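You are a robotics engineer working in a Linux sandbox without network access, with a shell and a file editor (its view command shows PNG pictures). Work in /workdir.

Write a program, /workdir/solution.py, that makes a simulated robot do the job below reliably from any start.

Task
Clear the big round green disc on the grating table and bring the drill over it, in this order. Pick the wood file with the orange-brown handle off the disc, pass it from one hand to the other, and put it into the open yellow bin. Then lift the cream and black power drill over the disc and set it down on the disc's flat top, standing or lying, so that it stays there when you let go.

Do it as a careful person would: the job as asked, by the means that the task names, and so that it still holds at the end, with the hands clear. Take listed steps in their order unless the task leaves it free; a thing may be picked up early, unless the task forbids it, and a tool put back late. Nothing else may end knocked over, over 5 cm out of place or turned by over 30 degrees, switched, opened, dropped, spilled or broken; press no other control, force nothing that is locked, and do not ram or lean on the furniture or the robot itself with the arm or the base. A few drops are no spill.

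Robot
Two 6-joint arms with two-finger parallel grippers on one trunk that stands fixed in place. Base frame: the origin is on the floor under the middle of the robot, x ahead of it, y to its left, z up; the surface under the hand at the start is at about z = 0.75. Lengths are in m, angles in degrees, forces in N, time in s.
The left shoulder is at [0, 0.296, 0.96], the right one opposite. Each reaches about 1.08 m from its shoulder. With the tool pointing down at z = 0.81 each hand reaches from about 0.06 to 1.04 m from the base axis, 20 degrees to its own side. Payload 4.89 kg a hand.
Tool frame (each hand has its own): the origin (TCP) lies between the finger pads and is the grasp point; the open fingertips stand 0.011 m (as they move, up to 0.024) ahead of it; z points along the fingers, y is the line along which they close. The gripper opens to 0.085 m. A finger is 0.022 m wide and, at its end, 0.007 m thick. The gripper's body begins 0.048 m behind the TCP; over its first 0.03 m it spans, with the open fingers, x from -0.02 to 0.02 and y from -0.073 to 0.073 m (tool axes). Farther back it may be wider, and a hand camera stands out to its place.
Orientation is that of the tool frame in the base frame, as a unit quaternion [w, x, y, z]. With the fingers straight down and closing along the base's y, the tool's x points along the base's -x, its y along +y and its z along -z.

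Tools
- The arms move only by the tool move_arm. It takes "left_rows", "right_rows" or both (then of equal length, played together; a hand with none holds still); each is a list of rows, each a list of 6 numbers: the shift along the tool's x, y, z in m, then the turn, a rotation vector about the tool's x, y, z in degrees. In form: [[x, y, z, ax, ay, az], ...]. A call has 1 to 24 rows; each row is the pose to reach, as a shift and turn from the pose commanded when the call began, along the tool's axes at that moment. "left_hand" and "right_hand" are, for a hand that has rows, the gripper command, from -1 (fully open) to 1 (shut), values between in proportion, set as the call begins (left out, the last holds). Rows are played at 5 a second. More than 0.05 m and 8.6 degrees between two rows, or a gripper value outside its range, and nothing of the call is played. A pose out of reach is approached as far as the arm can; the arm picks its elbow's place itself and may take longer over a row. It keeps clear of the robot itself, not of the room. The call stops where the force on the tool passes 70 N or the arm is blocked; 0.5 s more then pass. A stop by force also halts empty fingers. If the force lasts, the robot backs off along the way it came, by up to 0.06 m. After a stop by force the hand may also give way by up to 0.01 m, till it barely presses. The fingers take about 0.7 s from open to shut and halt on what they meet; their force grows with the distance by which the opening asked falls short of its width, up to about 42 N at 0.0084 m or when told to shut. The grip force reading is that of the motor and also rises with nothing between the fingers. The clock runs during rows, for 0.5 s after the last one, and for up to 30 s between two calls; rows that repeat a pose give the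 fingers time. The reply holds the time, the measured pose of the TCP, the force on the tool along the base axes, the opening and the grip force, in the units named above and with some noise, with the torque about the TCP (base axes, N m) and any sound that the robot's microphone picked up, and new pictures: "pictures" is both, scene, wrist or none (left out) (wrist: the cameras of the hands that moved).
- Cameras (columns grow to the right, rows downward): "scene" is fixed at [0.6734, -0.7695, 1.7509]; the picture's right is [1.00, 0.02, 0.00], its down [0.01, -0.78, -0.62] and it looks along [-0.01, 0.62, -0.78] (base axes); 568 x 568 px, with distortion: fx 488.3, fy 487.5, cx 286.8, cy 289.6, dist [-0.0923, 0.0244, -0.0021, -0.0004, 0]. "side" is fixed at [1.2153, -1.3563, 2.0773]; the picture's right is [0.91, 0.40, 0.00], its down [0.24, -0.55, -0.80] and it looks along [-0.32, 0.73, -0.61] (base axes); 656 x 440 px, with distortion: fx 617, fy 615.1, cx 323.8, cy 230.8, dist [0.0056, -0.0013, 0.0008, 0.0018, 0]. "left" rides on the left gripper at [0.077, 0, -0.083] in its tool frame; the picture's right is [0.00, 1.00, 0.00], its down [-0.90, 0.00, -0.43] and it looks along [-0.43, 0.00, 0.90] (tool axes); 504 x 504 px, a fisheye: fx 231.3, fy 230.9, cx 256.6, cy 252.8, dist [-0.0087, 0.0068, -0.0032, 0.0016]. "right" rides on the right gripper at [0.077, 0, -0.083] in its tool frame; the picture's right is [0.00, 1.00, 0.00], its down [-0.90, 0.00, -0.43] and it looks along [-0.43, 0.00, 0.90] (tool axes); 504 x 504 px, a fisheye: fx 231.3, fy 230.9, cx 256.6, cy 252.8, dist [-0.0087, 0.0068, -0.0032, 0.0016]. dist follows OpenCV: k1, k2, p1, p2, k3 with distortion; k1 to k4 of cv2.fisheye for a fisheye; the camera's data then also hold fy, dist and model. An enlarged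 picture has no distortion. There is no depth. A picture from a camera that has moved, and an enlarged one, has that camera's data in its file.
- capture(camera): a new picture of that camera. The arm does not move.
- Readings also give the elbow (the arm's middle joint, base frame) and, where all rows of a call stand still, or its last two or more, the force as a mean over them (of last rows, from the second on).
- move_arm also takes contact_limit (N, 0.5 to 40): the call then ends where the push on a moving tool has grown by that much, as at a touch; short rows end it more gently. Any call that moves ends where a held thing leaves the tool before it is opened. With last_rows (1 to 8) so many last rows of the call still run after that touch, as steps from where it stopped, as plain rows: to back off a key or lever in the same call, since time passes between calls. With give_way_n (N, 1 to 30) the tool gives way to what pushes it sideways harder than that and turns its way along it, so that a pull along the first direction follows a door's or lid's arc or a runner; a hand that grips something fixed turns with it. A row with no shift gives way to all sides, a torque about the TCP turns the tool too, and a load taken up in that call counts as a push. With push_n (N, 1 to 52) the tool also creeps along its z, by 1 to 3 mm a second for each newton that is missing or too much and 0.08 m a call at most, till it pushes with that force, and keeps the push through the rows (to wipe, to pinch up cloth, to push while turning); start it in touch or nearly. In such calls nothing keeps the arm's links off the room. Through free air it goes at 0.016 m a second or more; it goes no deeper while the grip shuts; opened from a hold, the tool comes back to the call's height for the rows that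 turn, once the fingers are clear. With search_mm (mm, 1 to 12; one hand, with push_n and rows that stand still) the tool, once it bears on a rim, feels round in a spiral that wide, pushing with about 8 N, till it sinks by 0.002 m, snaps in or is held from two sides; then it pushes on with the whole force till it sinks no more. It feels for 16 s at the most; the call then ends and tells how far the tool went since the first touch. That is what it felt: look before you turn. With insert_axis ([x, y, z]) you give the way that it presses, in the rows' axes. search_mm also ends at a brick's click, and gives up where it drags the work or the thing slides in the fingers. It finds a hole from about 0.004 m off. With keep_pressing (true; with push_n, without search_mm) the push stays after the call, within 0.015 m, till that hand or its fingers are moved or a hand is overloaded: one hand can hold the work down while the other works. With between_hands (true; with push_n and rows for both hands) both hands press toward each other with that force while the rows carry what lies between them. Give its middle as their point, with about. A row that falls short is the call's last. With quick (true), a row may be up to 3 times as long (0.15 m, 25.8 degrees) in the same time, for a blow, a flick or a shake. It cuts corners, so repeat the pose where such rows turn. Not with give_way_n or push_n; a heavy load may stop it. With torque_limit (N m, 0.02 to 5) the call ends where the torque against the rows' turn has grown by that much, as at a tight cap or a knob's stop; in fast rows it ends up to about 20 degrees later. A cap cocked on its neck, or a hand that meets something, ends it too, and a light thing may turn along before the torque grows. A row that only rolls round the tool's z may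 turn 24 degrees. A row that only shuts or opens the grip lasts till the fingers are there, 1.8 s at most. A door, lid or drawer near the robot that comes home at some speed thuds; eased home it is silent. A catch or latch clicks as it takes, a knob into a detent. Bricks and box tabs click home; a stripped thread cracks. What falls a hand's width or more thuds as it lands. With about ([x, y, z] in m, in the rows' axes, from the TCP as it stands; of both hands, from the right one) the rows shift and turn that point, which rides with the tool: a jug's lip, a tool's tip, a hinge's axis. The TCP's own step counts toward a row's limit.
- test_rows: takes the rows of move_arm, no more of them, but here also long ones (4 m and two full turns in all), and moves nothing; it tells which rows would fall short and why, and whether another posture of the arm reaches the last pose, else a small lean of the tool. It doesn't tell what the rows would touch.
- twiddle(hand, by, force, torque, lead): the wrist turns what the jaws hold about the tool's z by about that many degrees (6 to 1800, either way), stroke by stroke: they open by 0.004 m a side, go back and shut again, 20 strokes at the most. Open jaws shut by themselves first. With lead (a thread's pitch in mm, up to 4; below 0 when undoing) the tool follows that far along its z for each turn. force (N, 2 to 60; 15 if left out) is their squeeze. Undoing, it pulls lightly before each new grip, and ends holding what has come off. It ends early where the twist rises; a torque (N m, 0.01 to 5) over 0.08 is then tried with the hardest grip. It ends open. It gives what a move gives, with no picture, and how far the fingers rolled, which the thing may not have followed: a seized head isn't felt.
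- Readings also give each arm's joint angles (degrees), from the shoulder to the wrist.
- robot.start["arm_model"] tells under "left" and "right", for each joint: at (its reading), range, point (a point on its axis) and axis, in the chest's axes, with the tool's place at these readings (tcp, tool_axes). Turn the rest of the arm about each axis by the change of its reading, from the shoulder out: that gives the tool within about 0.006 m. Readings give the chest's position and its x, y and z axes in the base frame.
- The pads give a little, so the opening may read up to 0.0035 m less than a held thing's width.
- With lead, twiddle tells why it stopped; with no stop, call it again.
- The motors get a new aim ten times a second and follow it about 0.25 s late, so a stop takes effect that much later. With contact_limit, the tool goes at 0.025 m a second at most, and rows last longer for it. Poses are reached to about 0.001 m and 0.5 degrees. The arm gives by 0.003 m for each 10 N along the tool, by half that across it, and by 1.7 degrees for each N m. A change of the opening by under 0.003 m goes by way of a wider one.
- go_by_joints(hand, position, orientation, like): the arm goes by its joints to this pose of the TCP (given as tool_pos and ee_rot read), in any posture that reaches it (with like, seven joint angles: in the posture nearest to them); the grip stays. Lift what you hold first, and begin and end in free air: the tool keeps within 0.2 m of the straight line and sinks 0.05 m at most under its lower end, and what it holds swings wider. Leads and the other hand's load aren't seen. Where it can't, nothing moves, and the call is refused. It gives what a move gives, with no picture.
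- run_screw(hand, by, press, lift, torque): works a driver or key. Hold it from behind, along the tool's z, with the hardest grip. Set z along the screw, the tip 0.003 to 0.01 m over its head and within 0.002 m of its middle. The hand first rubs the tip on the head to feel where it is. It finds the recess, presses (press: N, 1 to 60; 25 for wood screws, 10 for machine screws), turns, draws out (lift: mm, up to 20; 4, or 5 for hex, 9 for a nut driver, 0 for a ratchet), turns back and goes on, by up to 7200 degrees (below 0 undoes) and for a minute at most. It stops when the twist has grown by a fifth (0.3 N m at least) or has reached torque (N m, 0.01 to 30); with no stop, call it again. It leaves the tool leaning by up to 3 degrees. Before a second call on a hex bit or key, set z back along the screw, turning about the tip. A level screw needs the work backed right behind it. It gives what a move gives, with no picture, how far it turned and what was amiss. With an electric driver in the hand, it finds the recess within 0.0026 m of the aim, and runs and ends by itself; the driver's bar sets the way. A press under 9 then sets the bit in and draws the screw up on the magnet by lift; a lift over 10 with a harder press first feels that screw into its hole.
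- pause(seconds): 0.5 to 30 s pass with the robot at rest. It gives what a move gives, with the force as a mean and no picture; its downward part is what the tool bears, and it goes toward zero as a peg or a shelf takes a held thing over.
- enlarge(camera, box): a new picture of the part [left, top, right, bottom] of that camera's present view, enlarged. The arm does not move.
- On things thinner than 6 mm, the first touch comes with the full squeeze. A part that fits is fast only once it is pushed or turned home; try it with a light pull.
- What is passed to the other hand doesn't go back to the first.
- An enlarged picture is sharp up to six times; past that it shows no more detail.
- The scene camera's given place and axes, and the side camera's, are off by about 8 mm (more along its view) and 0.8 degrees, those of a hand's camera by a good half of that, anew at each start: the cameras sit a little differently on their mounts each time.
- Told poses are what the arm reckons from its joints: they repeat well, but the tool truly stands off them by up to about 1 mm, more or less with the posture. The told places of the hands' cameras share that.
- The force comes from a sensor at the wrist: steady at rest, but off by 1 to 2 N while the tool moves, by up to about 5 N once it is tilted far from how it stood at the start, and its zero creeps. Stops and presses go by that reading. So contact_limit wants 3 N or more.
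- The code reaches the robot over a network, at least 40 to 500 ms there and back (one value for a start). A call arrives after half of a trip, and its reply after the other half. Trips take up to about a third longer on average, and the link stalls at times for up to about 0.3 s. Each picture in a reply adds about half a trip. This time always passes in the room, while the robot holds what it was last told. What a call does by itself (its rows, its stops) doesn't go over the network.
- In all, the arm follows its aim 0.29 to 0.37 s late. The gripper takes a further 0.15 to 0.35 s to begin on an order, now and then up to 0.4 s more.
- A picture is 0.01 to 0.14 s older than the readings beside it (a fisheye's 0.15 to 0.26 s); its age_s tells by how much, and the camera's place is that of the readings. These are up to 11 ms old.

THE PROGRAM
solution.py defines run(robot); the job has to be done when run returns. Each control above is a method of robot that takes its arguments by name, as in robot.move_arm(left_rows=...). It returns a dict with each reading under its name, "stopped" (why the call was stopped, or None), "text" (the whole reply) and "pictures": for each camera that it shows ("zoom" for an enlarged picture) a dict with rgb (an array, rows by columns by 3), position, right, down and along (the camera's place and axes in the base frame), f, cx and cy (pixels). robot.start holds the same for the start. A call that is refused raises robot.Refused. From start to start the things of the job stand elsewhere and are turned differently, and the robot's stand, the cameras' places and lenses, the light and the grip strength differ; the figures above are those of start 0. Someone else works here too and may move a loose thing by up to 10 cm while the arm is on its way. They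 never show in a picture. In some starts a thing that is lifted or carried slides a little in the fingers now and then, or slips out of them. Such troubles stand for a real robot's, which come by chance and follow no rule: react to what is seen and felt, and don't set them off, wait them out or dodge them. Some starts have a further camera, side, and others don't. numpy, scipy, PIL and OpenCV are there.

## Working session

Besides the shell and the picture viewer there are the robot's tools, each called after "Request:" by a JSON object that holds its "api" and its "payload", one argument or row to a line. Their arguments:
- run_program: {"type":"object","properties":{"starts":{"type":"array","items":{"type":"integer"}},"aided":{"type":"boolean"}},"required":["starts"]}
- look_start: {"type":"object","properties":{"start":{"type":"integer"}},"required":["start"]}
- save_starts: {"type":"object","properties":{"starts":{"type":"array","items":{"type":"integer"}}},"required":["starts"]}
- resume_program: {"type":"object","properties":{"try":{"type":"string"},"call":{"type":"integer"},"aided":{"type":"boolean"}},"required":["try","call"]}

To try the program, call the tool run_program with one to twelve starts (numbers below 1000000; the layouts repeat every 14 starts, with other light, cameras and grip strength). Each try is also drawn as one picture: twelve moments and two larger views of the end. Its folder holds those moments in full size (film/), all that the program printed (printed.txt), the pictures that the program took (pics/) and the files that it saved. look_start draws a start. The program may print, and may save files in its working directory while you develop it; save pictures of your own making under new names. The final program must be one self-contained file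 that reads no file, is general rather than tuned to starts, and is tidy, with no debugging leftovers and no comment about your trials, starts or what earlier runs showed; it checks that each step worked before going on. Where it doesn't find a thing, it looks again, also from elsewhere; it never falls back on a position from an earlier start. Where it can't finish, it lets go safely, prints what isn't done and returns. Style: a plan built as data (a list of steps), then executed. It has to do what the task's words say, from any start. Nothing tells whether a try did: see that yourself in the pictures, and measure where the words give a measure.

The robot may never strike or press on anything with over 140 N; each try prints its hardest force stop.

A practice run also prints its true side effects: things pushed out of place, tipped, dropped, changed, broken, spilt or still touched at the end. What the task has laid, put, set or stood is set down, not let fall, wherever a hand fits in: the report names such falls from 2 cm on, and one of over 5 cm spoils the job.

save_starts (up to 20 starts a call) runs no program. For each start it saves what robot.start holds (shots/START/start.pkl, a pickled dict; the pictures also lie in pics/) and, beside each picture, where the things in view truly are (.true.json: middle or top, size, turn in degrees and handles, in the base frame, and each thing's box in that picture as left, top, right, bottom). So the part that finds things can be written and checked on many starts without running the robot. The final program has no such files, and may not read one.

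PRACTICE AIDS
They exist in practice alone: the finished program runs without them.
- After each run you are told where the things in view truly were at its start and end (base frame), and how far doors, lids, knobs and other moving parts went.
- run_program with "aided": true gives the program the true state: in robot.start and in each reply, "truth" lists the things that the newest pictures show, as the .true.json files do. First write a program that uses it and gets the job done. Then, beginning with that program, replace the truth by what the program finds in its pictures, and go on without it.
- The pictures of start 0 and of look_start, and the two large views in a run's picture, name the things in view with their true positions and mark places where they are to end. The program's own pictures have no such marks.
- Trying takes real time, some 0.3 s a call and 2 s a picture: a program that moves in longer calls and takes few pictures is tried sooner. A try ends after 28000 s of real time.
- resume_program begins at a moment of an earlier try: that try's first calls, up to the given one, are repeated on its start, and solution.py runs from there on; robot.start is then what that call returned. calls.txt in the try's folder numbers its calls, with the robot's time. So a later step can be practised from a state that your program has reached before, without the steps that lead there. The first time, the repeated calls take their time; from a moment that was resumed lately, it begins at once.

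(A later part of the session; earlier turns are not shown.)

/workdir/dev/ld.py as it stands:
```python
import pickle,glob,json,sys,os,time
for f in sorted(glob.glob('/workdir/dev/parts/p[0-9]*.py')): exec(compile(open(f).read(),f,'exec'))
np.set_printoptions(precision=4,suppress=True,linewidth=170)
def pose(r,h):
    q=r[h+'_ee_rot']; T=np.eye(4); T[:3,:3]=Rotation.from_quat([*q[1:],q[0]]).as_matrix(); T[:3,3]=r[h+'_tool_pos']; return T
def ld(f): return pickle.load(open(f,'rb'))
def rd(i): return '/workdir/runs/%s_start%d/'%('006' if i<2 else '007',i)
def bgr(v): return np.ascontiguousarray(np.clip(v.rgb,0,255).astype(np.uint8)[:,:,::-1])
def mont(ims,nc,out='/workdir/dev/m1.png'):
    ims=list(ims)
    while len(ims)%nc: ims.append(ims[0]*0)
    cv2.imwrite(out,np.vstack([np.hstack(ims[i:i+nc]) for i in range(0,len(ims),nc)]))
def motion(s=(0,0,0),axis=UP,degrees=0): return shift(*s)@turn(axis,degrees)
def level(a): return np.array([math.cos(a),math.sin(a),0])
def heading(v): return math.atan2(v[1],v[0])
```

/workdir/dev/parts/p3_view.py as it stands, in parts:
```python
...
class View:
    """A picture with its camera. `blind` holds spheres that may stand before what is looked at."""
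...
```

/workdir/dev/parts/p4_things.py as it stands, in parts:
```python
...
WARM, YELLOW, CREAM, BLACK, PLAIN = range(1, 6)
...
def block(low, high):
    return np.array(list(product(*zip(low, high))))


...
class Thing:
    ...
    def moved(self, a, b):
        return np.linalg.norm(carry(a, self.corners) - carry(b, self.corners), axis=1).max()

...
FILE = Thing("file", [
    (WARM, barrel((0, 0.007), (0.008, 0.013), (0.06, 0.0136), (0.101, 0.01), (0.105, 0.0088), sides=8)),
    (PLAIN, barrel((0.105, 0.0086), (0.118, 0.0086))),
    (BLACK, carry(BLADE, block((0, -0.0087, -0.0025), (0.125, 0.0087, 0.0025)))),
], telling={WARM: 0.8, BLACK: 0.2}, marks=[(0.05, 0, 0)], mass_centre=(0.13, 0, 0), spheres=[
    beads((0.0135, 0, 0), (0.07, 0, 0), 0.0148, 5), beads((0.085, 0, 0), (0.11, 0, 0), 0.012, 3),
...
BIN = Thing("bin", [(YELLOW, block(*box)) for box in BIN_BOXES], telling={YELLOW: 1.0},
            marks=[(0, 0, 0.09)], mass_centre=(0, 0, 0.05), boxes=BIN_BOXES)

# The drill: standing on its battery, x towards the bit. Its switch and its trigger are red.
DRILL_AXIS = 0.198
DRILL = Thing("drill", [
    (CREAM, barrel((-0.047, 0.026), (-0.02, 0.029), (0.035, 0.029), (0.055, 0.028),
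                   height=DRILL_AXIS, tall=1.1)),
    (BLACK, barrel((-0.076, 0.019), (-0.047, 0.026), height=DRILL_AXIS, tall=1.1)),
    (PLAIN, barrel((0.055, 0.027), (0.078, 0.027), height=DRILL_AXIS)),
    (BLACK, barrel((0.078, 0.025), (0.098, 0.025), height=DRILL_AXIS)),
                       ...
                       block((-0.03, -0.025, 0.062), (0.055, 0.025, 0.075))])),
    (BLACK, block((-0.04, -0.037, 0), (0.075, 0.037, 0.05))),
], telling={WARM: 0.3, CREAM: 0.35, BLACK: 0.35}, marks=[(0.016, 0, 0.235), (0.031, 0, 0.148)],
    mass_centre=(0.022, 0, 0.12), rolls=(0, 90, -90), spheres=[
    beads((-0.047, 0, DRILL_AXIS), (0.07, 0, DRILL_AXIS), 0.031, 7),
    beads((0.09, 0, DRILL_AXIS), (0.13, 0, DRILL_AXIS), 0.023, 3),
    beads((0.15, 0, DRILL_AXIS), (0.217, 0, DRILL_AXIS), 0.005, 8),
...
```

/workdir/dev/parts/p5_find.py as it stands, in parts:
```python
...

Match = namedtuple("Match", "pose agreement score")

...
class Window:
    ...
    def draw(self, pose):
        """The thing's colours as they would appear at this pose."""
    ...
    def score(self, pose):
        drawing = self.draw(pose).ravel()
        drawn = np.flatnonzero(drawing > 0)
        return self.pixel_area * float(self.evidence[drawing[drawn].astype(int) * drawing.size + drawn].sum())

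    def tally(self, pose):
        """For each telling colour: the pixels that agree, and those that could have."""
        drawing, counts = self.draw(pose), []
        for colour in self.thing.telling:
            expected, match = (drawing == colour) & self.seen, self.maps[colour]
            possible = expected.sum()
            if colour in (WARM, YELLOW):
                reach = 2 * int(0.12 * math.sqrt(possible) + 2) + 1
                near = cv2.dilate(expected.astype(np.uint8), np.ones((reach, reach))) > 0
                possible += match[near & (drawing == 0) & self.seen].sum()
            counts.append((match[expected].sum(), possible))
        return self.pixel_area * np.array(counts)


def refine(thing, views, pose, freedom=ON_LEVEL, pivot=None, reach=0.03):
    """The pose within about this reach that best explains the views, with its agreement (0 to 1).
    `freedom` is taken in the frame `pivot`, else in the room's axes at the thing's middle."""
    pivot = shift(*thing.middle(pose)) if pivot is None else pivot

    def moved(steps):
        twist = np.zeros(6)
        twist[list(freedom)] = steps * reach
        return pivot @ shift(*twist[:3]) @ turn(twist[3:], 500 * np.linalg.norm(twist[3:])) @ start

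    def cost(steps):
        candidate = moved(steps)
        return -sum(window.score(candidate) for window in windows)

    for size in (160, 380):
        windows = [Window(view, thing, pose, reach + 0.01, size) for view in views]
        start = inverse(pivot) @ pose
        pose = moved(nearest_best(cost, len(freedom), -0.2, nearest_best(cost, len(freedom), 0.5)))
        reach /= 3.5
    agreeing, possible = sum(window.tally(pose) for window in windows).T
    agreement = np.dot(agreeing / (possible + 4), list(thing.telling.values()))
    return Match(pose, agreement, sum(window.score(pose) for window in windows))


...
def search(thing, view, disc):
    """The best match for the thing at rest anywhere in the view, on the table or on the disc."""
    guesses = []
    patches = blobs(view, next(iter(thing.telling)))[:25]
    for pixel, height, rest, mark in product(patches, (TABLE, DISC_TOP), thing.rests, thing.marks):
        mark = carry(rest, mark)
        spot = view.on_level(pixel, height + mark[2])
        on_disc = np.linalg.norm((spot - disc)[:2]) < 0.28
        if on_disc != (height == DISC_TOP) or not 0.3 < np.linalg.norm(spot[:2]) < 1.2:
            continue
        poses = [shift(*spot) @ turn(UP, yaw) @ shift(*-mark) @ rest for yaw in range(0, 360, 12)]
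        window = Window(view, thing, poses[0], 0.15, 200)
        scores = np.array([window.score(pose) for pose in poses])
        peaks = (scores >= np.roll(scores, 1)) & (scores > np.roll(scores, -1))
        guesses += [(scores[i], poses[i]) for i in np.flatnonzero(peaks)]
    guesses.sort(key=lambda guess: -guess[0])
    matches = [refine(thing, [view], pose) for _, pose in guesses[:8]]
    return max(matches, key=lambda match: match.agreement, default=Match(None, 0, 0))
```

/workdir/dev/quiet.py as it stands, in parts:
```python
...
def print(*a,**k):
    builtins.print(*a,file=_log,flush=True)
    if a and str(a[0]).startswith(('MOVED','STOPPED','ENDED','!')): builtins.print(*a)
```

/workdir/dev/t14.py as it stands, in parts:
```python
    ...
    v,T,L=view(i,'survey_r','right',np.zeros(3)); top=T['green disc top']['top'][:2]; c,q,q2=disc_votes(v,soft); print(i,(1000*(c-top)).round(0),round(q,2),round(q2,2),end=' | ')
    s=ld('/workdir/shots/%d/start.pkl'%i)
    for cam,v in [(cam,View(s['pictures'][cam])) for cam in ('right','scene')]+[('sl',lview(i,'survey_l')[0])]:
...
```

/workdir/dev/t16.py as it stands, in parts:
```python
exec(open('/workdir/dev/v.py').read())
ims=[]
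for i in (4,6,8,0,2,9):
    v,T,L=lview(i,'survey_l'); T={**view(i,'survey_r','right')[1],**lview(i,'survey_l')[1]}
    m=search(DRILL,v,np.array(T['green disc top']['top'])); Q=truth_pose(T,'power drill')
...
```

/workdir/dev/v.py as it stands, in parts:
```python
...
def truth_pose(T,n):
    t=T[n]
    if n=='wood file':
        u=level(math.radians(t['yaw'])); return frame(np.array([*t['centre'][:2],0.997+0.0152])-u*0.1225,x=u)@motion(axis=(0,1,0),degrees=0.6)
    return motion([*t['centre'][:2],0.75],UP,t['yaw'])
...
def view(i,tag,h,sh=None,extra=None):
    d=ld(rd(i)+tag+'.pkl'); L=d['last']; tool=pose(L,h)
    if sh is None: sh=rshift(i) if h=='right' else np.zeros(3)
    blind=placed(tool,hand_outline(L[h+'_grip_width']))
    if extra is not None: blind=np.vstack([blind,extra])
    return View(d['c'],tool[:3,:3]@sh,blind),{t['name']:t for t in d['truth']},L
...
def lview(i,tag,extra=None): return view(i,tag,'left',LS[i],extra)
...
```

View /workdir/dev/m1.png

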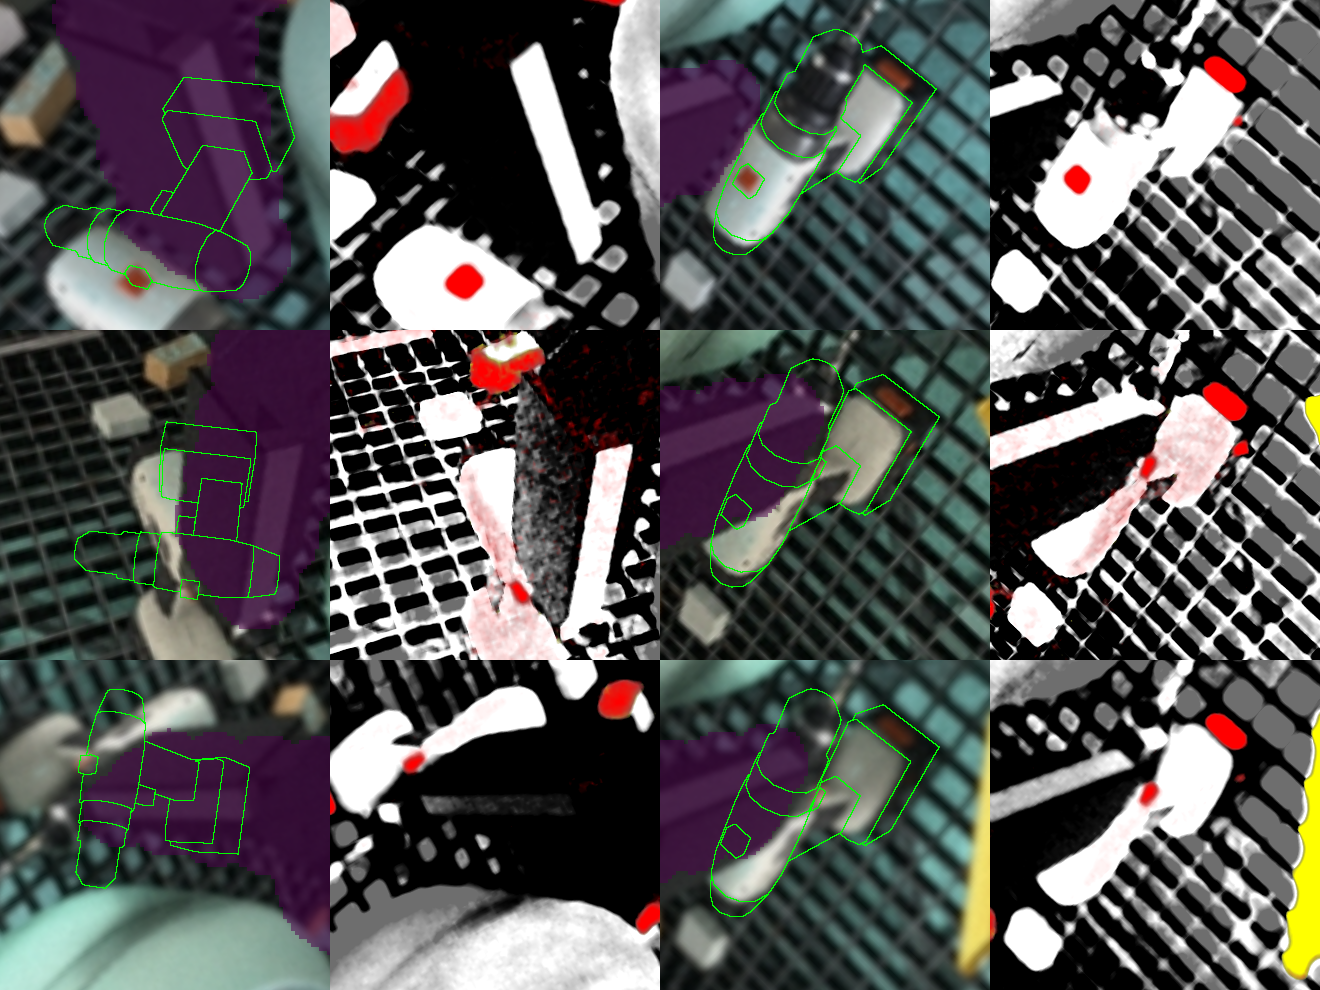

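```bash
cd /workdir; grep -h -E "^down|^shut.*0\.05" runs/007_start{2,4,5,11}/log.txt; echo; grep -B3 -A3 STOPPED runs/007_start{3,12}/log.txt | cut -c1-330; echo; grep -h -E "^(in|flat) " runs/007_start{2,4,5,6,7}/log.txt | cut -c1-200; cat runs/007_start11/printed.txt | head -20; grep dslide runs/007_start11/log.txt; ls runs | tail -3; head -5 runs/007_start2/calls.txt | cut -c1-200; nproc
```

```text
shut 106.1 right [0.8468, 0.0581, 0.9522] F [0.3, 1.7, 0.0] T [-0.22, 0.08, -0.12] w 0.0582 35.5
down 124.2 right [0.7129, -0.3851, 1.2037] F [-0.5, 1.4, -12.4] T [-0.1, 0.19, -0.09] w 0.0589 35.6
down 125.8 right [0.7129, -0.3856, 1.2037] F [-2.6, 2.1, -8.6] T [-0.07, 0.27, -0.07] w 0.0589 35.7
shut 90.4 right [0.8473, 0.0583, 0.9519] F [-2.1, 0.6, 3.0] T [-0.04, -0.06, -0.02] w 0.0584 22.8
down 106.6 right [0.7127, -0.386, 1.2004] F [-2.3, 1.0, -5.8] T [0.1, 0.34, -0.09] w 0.0584 22.8
down 107.9 right [0.7117, -0.3854, 1.1996] F [-4.3, 2.1, 0.4] T [0.11, 0.26, -0.04] w 0.0584 22.7
shut 92.1 right [0.8969, 0.1083, 0.9507] F [-1.2, 1.5, -0.7] T [-0.19, -0.15, -0.15] w 0.0583 41.1
down 108.7 right [0.7643, -0.3351, 1.1981] F [-1.9, 1.8, -13.4] T [-0.22, 0.11, -0.09] w 0.0583 41.2
down 110.0 right [0.7638, -0.3352, 1.198] F [2.1, 1.4, -3.4] T [-0.3, 0.14, -0.04] w 0.0583 40.7
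shut 92.2 right [0.8469, 0.0584, 0.9524] F [-1.1, 0.0, 1.6] T [-0.01, 0.01, 0.03] w 0.0585 38.9
down 105.8 right [0.7135, -0.3855, 1.2331] F [-1.2, -0.7, -10.7] T [0.09, 0.06, 0.03] w 0.0577 35.2
down 107.2 right [0.7137, -0.3852, 1.2332] F [-2.0, 0.1, -4.9] T [0.19, -0.13, 0.06] w 0.0577 35.2

runs/007_start3/log.txt-  slide lift [-0.0116 -0.0091  0.0746] 0.0188
runs/007_start3/log.txt-hand (60, -1, 30, array([53.565]), array([45.3736, 42.8577]), np.float64(0.1470527168747645))
runs/007_start3/log.txt-   >> 22.8 ['stopped in row 1 (right hand): the held thing left the tool; the commanded pose is now the measured one']
runs/007_start3/log.txt:STOPPED present 22.8 right [0.6065, -0.3552, 1.1026] F [0.4, 0.5, 0.0] T [-0.05, 0.05, 0.0] w 0.0 27.3
runs/007_start3/log.txt-[('wood file', [0.613, -0.294, 1.012], 80.0, 67), ('power drill', [0.888, 0.058, 0.888], 180.0, 180)]
runs/007_start3/log.txt-ENDED present
--
runs/007_start12/log.txt-  slide passed [-0.     -0.0025 -0.0007] 0.0049
runs/007_start12/log.txt-  slide carried [ 0.0001 -0.001   0.0021] 0.0049
runs/007_start12/log.txt-   >> 45.7 ['heard: thud', 'stopped in row 7 (left hand): the held thing left the tool; the commanded pose is now the measured one']
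runs/007_start12/log.txt:STOPPED hover 45.7 left [0.6482, 0.2068, 0.9919] F [-0.7, -0.5, -0.1] T [0.06, -0.1, 0.04] w 0.0 28.4
runs/007_start12/log.txt-[('wood file', [0.655, 0.223, 0.769], 73.0, 58), ('power drill', [0.888, 0.058, 0.888], 180.0, 180)]
runs/007_start12/log.txt-ENDED hover

in 66.5 left [0.5692, 0.075, 0.8091] F [-0.9, 1.3, 1.0] T [-0.11, -0.03, -0.05] w 0.0048 33.2
flat 70.9 left [0.5707, 0.0756, 0.7826] F [0.6, 0.9, 0.3] T [0.05, 0.11, 0.07] w 0.0048 33.5
in 57.6 left [0.5724, 0.2371, 0.8091] F [1.0, 0.4, -0.1] T [-0.08, 0.03, -0.08] w 0.0048 20.6
flat 61.5 left [0.5735, 0.2379, 0.7831] F [0.2, -0.2, 0.2] T [-0.02, -0.03, 0.01] w 0.0048 20.6
in 60.6 left [0.7415, 0.1127, 0.9766] F [0.8, 0.4, 1.3] T [0.12, 0.11, -0.01] w 0.0047 39.0
in 65.6 left [0.7466, 0.215, 0.8094] F [0.2, 0.6, 0.5] T [-0.18, 0.02, -0.03] w 0.0049 24.8
flat 69.7 left [0.7477, 0.2161, 0.7827] F [0.5, -0.3, 0.4] T [-0.03, 0.04, -0.01] w 0.0049 24.7
in 66.1 left [0.7046, 0.39, 0.8094] F [0.2, 0.3, -0.1] T [-0.04, -0.05, 0.03] w 0.0048 18.7
flat 70.6 left [0.7046, 0.3909, 0.7826] F [0.1, 0.4, 0.2] T [-0.07, -0.07, 0.02] w 0.0048 18.7
  dslide drill_lift [ 0.0005  0.0003 -0.001 ] 179 0.0585
  dslide drill_high [-0.0105  0.0032  0.0109] 175 0.058
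  dslide drill_over [-0.0222  0.0036  0.0167] 168 0.0577
  dslide drill_down [-0.0217  0.0039  0.0175] 168 0.0577
007_start7
007_start8
007_start9
1 2.7 s move_arm
2 3.0 s capture
3 3.4 s capture
4 3.9 s enlarge
5 8.6 s move_arm
2
```

```bash
cd /workdir; python3 - <<'E'
import pickle
s=pickle.load(open('shots/3/start.pkl','rb')); print(s.keys()); print({k:{a:(b if a!='rgb' else b.shape) for a,b in v.items()} for k,v in s['pictures'].items() if k=='scene'}); print(s['pictures'].keys())
import json,glob
print(glob.glob('shots/3/*')+glob.glob('shots/3/pics/*'))
print(open(glob.glob('shots/3/pics/*scene.true.json')[0]).read()[:1500])
print(s['arm_model']['right']['range'])
E
```

```text
dict_keys(['stopped', 'text', 'clock', 'left_tool_pos', 'left_ee_rot', 'left_contact_force', 'left_torque', 'left_grip_width', 'left_grip_force', 'left_joint angles', 'left_elbow', 'right_tool_pos', 'right_ee_rot', 'right_contact_force', 'right_torque', 'right_grip_width', 'right_grip_force', 'right_joint angles', 'right_elbow', 'chest position', 'chest axes', 'pictures', 'arm_model'])
{'scene': {'position': array([ 0.8777, -1.4429,  2.2418]), 'right': array([0.9832, 0.1827, 0.    ]), 'down': array([ 0.1234, -0.6639, -0.7376]), 'along': array([-0.1347,  0.7252, -0.6753]), 'f': 690.2, 'cx': 286.8, 'cy': 289.6, 'fy': 689.0, 'dist': array([-0.0923,  0.0244, -0.0021, -0.0004,  0.    ]), 'model': 'radial', 'age_s': 0.095, 'rgb': (568, 568, 3)}}
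dict_keys(['scene', 'right', 'left', 'side'])
['shots/3/start.pkl', 'shots/3/pics', 'shots/3/pics/000_scene.png', 'shots/3/pics/000_left.json', 'shots/3/pics/000_left.png', 'shots/3/pics/000_side.true.json', 'shots/3/pics/000_scene.json', 'shots/3/pics/000_scene.true.json', 'shots/3/pics/000_right.true.json', 'shots/3/pics/000_right.png', 'shots/3/pics/000_left.true.json', 'shots/3/pics/000_side.json', 'shots/3/pics/000_right.json', 'shots/3/pics/000_side.png']
{"time_s": 0.0, "things": [{"name": "wood file", "centre": [0.625, -0.285, 1.012], "size": [0.245, 0.03, 0.03], "yaw": 75.0, "tilt": 4, "foot_top_z": [0.995, 1.029], "box": [244, 306, 296, 371]}, {"name": "parts bin", "centre": [0.845, 0.272, 0.812], "size": [0.15, 0.235, 0.125], "yaw": 111.0, "tilt": 0, "foot_top_z": [0.75, 0.875], "handles": [[0.952, 0.313, 0.815]], "box": [335, 231, 420, 297]}, {"name": "power drill", "centre": [0.888, 0.058, 0.888], "size": [0.152, 0.07, 0.183], "yaw": 180.0, "tilt": 180, "foot_top_z": [0.797, 0.98], "handles": [[0.892, 0.058, 0.86]], "box": [357, 264, 416, 323]}, {"name": "green disc top", "top": [0.714, -0.406, 0.997], "size": [0.32, 0.32], "yaw": 0.0}]}
[[-170.0, 170.0], [-95.0, 112.0], [0.0, 0.0], [2.0, 164.0], [-66.0, 273.0], [-170.0, 170.0], [-175.0, 175.0]]
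```

```bash
cd /workdir; python3 - <<'E'
import re
p='dev/parts/p4_things.py'; s=open(p).read()
s=s.replace("""    (BLACK, block((-0.04, -0.037, 0), (0.075, 0.037, 0.05))),
], telling={WARM: 0.3, CREAM: 0.35, BLACK: 0.35}, marks=[(0.016, 0, 0.235), (0.031, 0, 0.148)],
""","""    (BLACK, block((-0.04, -0.037, 0), (0.075, 0.037, 0.05))),
    (WARM, block((0.075, -0.014, 0.03), (0.079, 0.014, 0.044))),
], telling={WARM: 0.3, CREAM: 0.45, BLACK: 0.25},
    marks=[(0.016, 0, 0.235), (0.031, 0, 0.148), (0.077, 0, 0.037)],
""").replace("Its switch and its trigger are red.","Switch, trigger and catch are red.")
open(p,'w').write(s)
p='dev/parts/p5_find.py'; s=open(p).read()
s=s.replace('Match = namedtuple("Match", "pose agreement score")','Match = namedtuple("Match", "pose agreement shown score")')
s=s.replace('''    def tally(self, pose):''','''    def shown(self, pose):
        """The share of the thing that nothing hides."""
        drawn = self.draw(pose) > 0
        return (drawn & self.seen).sum() / (drawn.sum() + 1)

    def tally(self, pose):''')
s=s.replace('''    return Match(pose, agreement, sum(window.score(pose) for window in windows))''','''    return Match(pose, agreement, max(window.shown(pose) for window in windows),
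                 sum(window.score(pose) for window in windows))''')
s=s.replace('''    """The best match for the thing at rest anywhere in the view, on the table or on the disc."""''','''    """Matches for the thing at rest anywhere in the view, on the table or on the disc."""''')
s=s.replace('''    matches = [refine(thing, [view], pose) for _, pose in guesses[:8]]
    return max(matches, key=lambda match: match.agreement, default=Match(None, 0, 0))
''','''    return [refine(thing, [view], pose) for _, pose in guesses[:10]]
''')
open(p,'w').write(s)
E
cat > dev/t17.py <<'E'
exec(open('/workdir/dev/v.py').read())
def rep(ms,th,Q):
    ms=sorted(ms,key=lambda m:-m.agreement*m.shown**.5)
    good=[m for m in ms if th.moved(m.pose,Q)<0.06]; bad=[m for m in ms if th.moved(m.pose,Q)>=0.06]
    f=lambda m:'%.2f'%(m.agreement*m.shown**.5)
    return ('!' if not good or (bad and ms[0] is bad[0]) else '')+('%d:'%(1000*th.moved(good[0].pose,Q))+f(good[0]) if good else '-')+'/'+(f(bad[0]) if bad else '-')
for cam in ('scene','side','sl','sr'):
  for n,th in (('wood file',FILE),('parts bin',BIN),('power drill',DRILL)):
    o=[]; t=time.time()
    for i in range(14):
        s=ld('/workdir/shots/%d/start.pkl'%i); T={t['name']:t for t in json.load(open('/workdir/shots/%d/pics/000_scene.true.json'%i))['things']}
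        if cam in ('scene','side'):
            if cam not in s['pictures']: continue
            v=View(s['pictures'][cam])
        else: v=(view(i,'survey_r','right') if cam=='sr' else lview(i,'survey_l'))[0]
        if n not in T: o.append('n/a'); continue
        o.append(rep(search(th,v,np.array(T['green disc top']['top'])),th,truth_pose(T,n)))
    print(cam,n,' '.join(o),round((time.time()-t)/14,2))
E
python3 dev/t17.py
```

```text
scene wood file 31:0.90/0.69 9:0.77/0.65 22:0.77/0.70 5:0.74/0.68 13:0.93/0.72 14:0.85/0.71 27:0.93/0.69 10:0.74/0.69 14:0.90/0.69 33:0.84/0.69 8:0.94/0.72 12:0.88/0.79 11:0.76/0.70 21:0.75/0.69 0.57
scene parts bin 47:0.90/0.82 27:0.84/0.73 !29:0.62/0.65 5:0.55/0.53 19:0.95/0.87 !32:0.53/0.59 35:0.80/0.73 24:0.84/0.78 5:0.59/0.57 31:0.87/0.81 13:0.90/0.83 !49:0.84/0.84 15:0.82/0.79 3:0.96/0.93 0.52
scene power drill 58:0.65/0.58 20:0.65/0.58 50:0.60/0.59 10:0.66/0.52 !-/0.57 13:0.63/0.56 33:0.69/0.63 16:0.68/0.59 !-/0.56 23:0.81/0.71 !-/0.54 9:0.68/0.57 15:0.69/0.56 7:0.75/0.66 1.23
side wood file 12:0.73/0.68 21:0.69/0.68 11:0.84/0.76 11:0.79/0.75 17:0.79/0.69 20:0.74/0.67 15:0.78/0.65 3:0.79/0.57 15:0.71/0.63 11:0.83/0.62 12:0.92/0.70 13:0.91/0.68 12:0.74/0.68 21:0.85/0.70 0.48
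side parts bin 29:0.84/0.72 11:0.90/0.86 5:0.88/0.88 18:0.93/0.93 28:0.89/0.80 !41:0.46/0.52 12:0.91/0.81 19:0.88/0.82 !8:0.63/0.64 15:0.93/0.90 9:0.96/0.91 13:0.96/0.92 21:0.82/0.79 32:0.49/0.49 0.38
side power drill 18:0.58/0.55 11:0.80/0.67 9:0.84/0.75 9:0.78/0.59 19:0.71/0.59 21:0.63/0.54 9:0.79/0.69 17:0.68/0.60 !-/0.55 15:0.68/0.63 7:0.81/0.70 10:0.80/0.73 19:0.72/0.64 32:0.74/0.58 0.9
sl wood file 6:0.82/0.65 5:0.84/0.65 5:0.70/0.64 13:0.88/0.68 19:0.79/0.69 9:0.78/0.66 !4:0.58/0.69 5:0.86/0.67 13:0.85/0.67 7:0.84/0.54 !52:0.18/0.51 6:0.93/0.67 2:0.79/0.61 17:0.79/0.68 0.42
sl parts bin 0:0.96/0.93 3:0.96/0.94 3:0.95/0.91 11:0.92/0.85 4:0.96/0.93 4:0.93/0.92 2:0.95/0.91 4:0.93/0.91 11:0.89/0.81 7:0.92/0.90 3:0.96/0.95 5:0.90/0.84 3:0.96/0.92 9:0.91/0.86 0.18
sl power drill 6:0.84/0.75 6:0.84/0.75 6:0.84/0.73 5:0.86/0.77 9:0.84/0.77 9:0.71/0.67 10:0.65/0.49 6:0.86/0.76 13:0.70/0.41 11:0.82/0.73 6:0.84/0.76 9:0.84/0.75 5:0.81/0.75 4:0.84/0.75 0.88
sr wood file 3:0.83/0.70 4:0.92/0.67 4:0.93/0.71 3:0.91/0.72 5:0.93/0.71 4:0.93/0.71 3:0.77/0.70 3:0.87/0.67 6:0.90/0.80 2:0.88/0.67 5:0.93/0.72 3:0.82/0.71 3:0.88/0.71 3:0.91/0.78 0.41
sr parts bin 4:0.86/0.80 7:0.92/0.82 7:0.84/0.81 20:0.71/0.66 11:0.90/0.80 !-/0.81 8:0.90/0.80 2:0.92/0.88 12:0.84/0.78 8:0.93/0.92 9:0.85/0.78 3:0.87/0.83 5:0.86/0.82 5:0.82/0.80 0.28
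sr power drill 13:0.71/0.63 18:0.71/0.50 16:0.69/0.69 18:0.72/0.55 13:0.77/0.60 21:0.68/0.58 15:0.74/0.49 16:0.73/0.60 20:0.70/0.62 9:0.71/0.59 20:0.68/0.61 12:0.70/0.54 11:0.74/0.58 1:0.70/0.57 1.08
```

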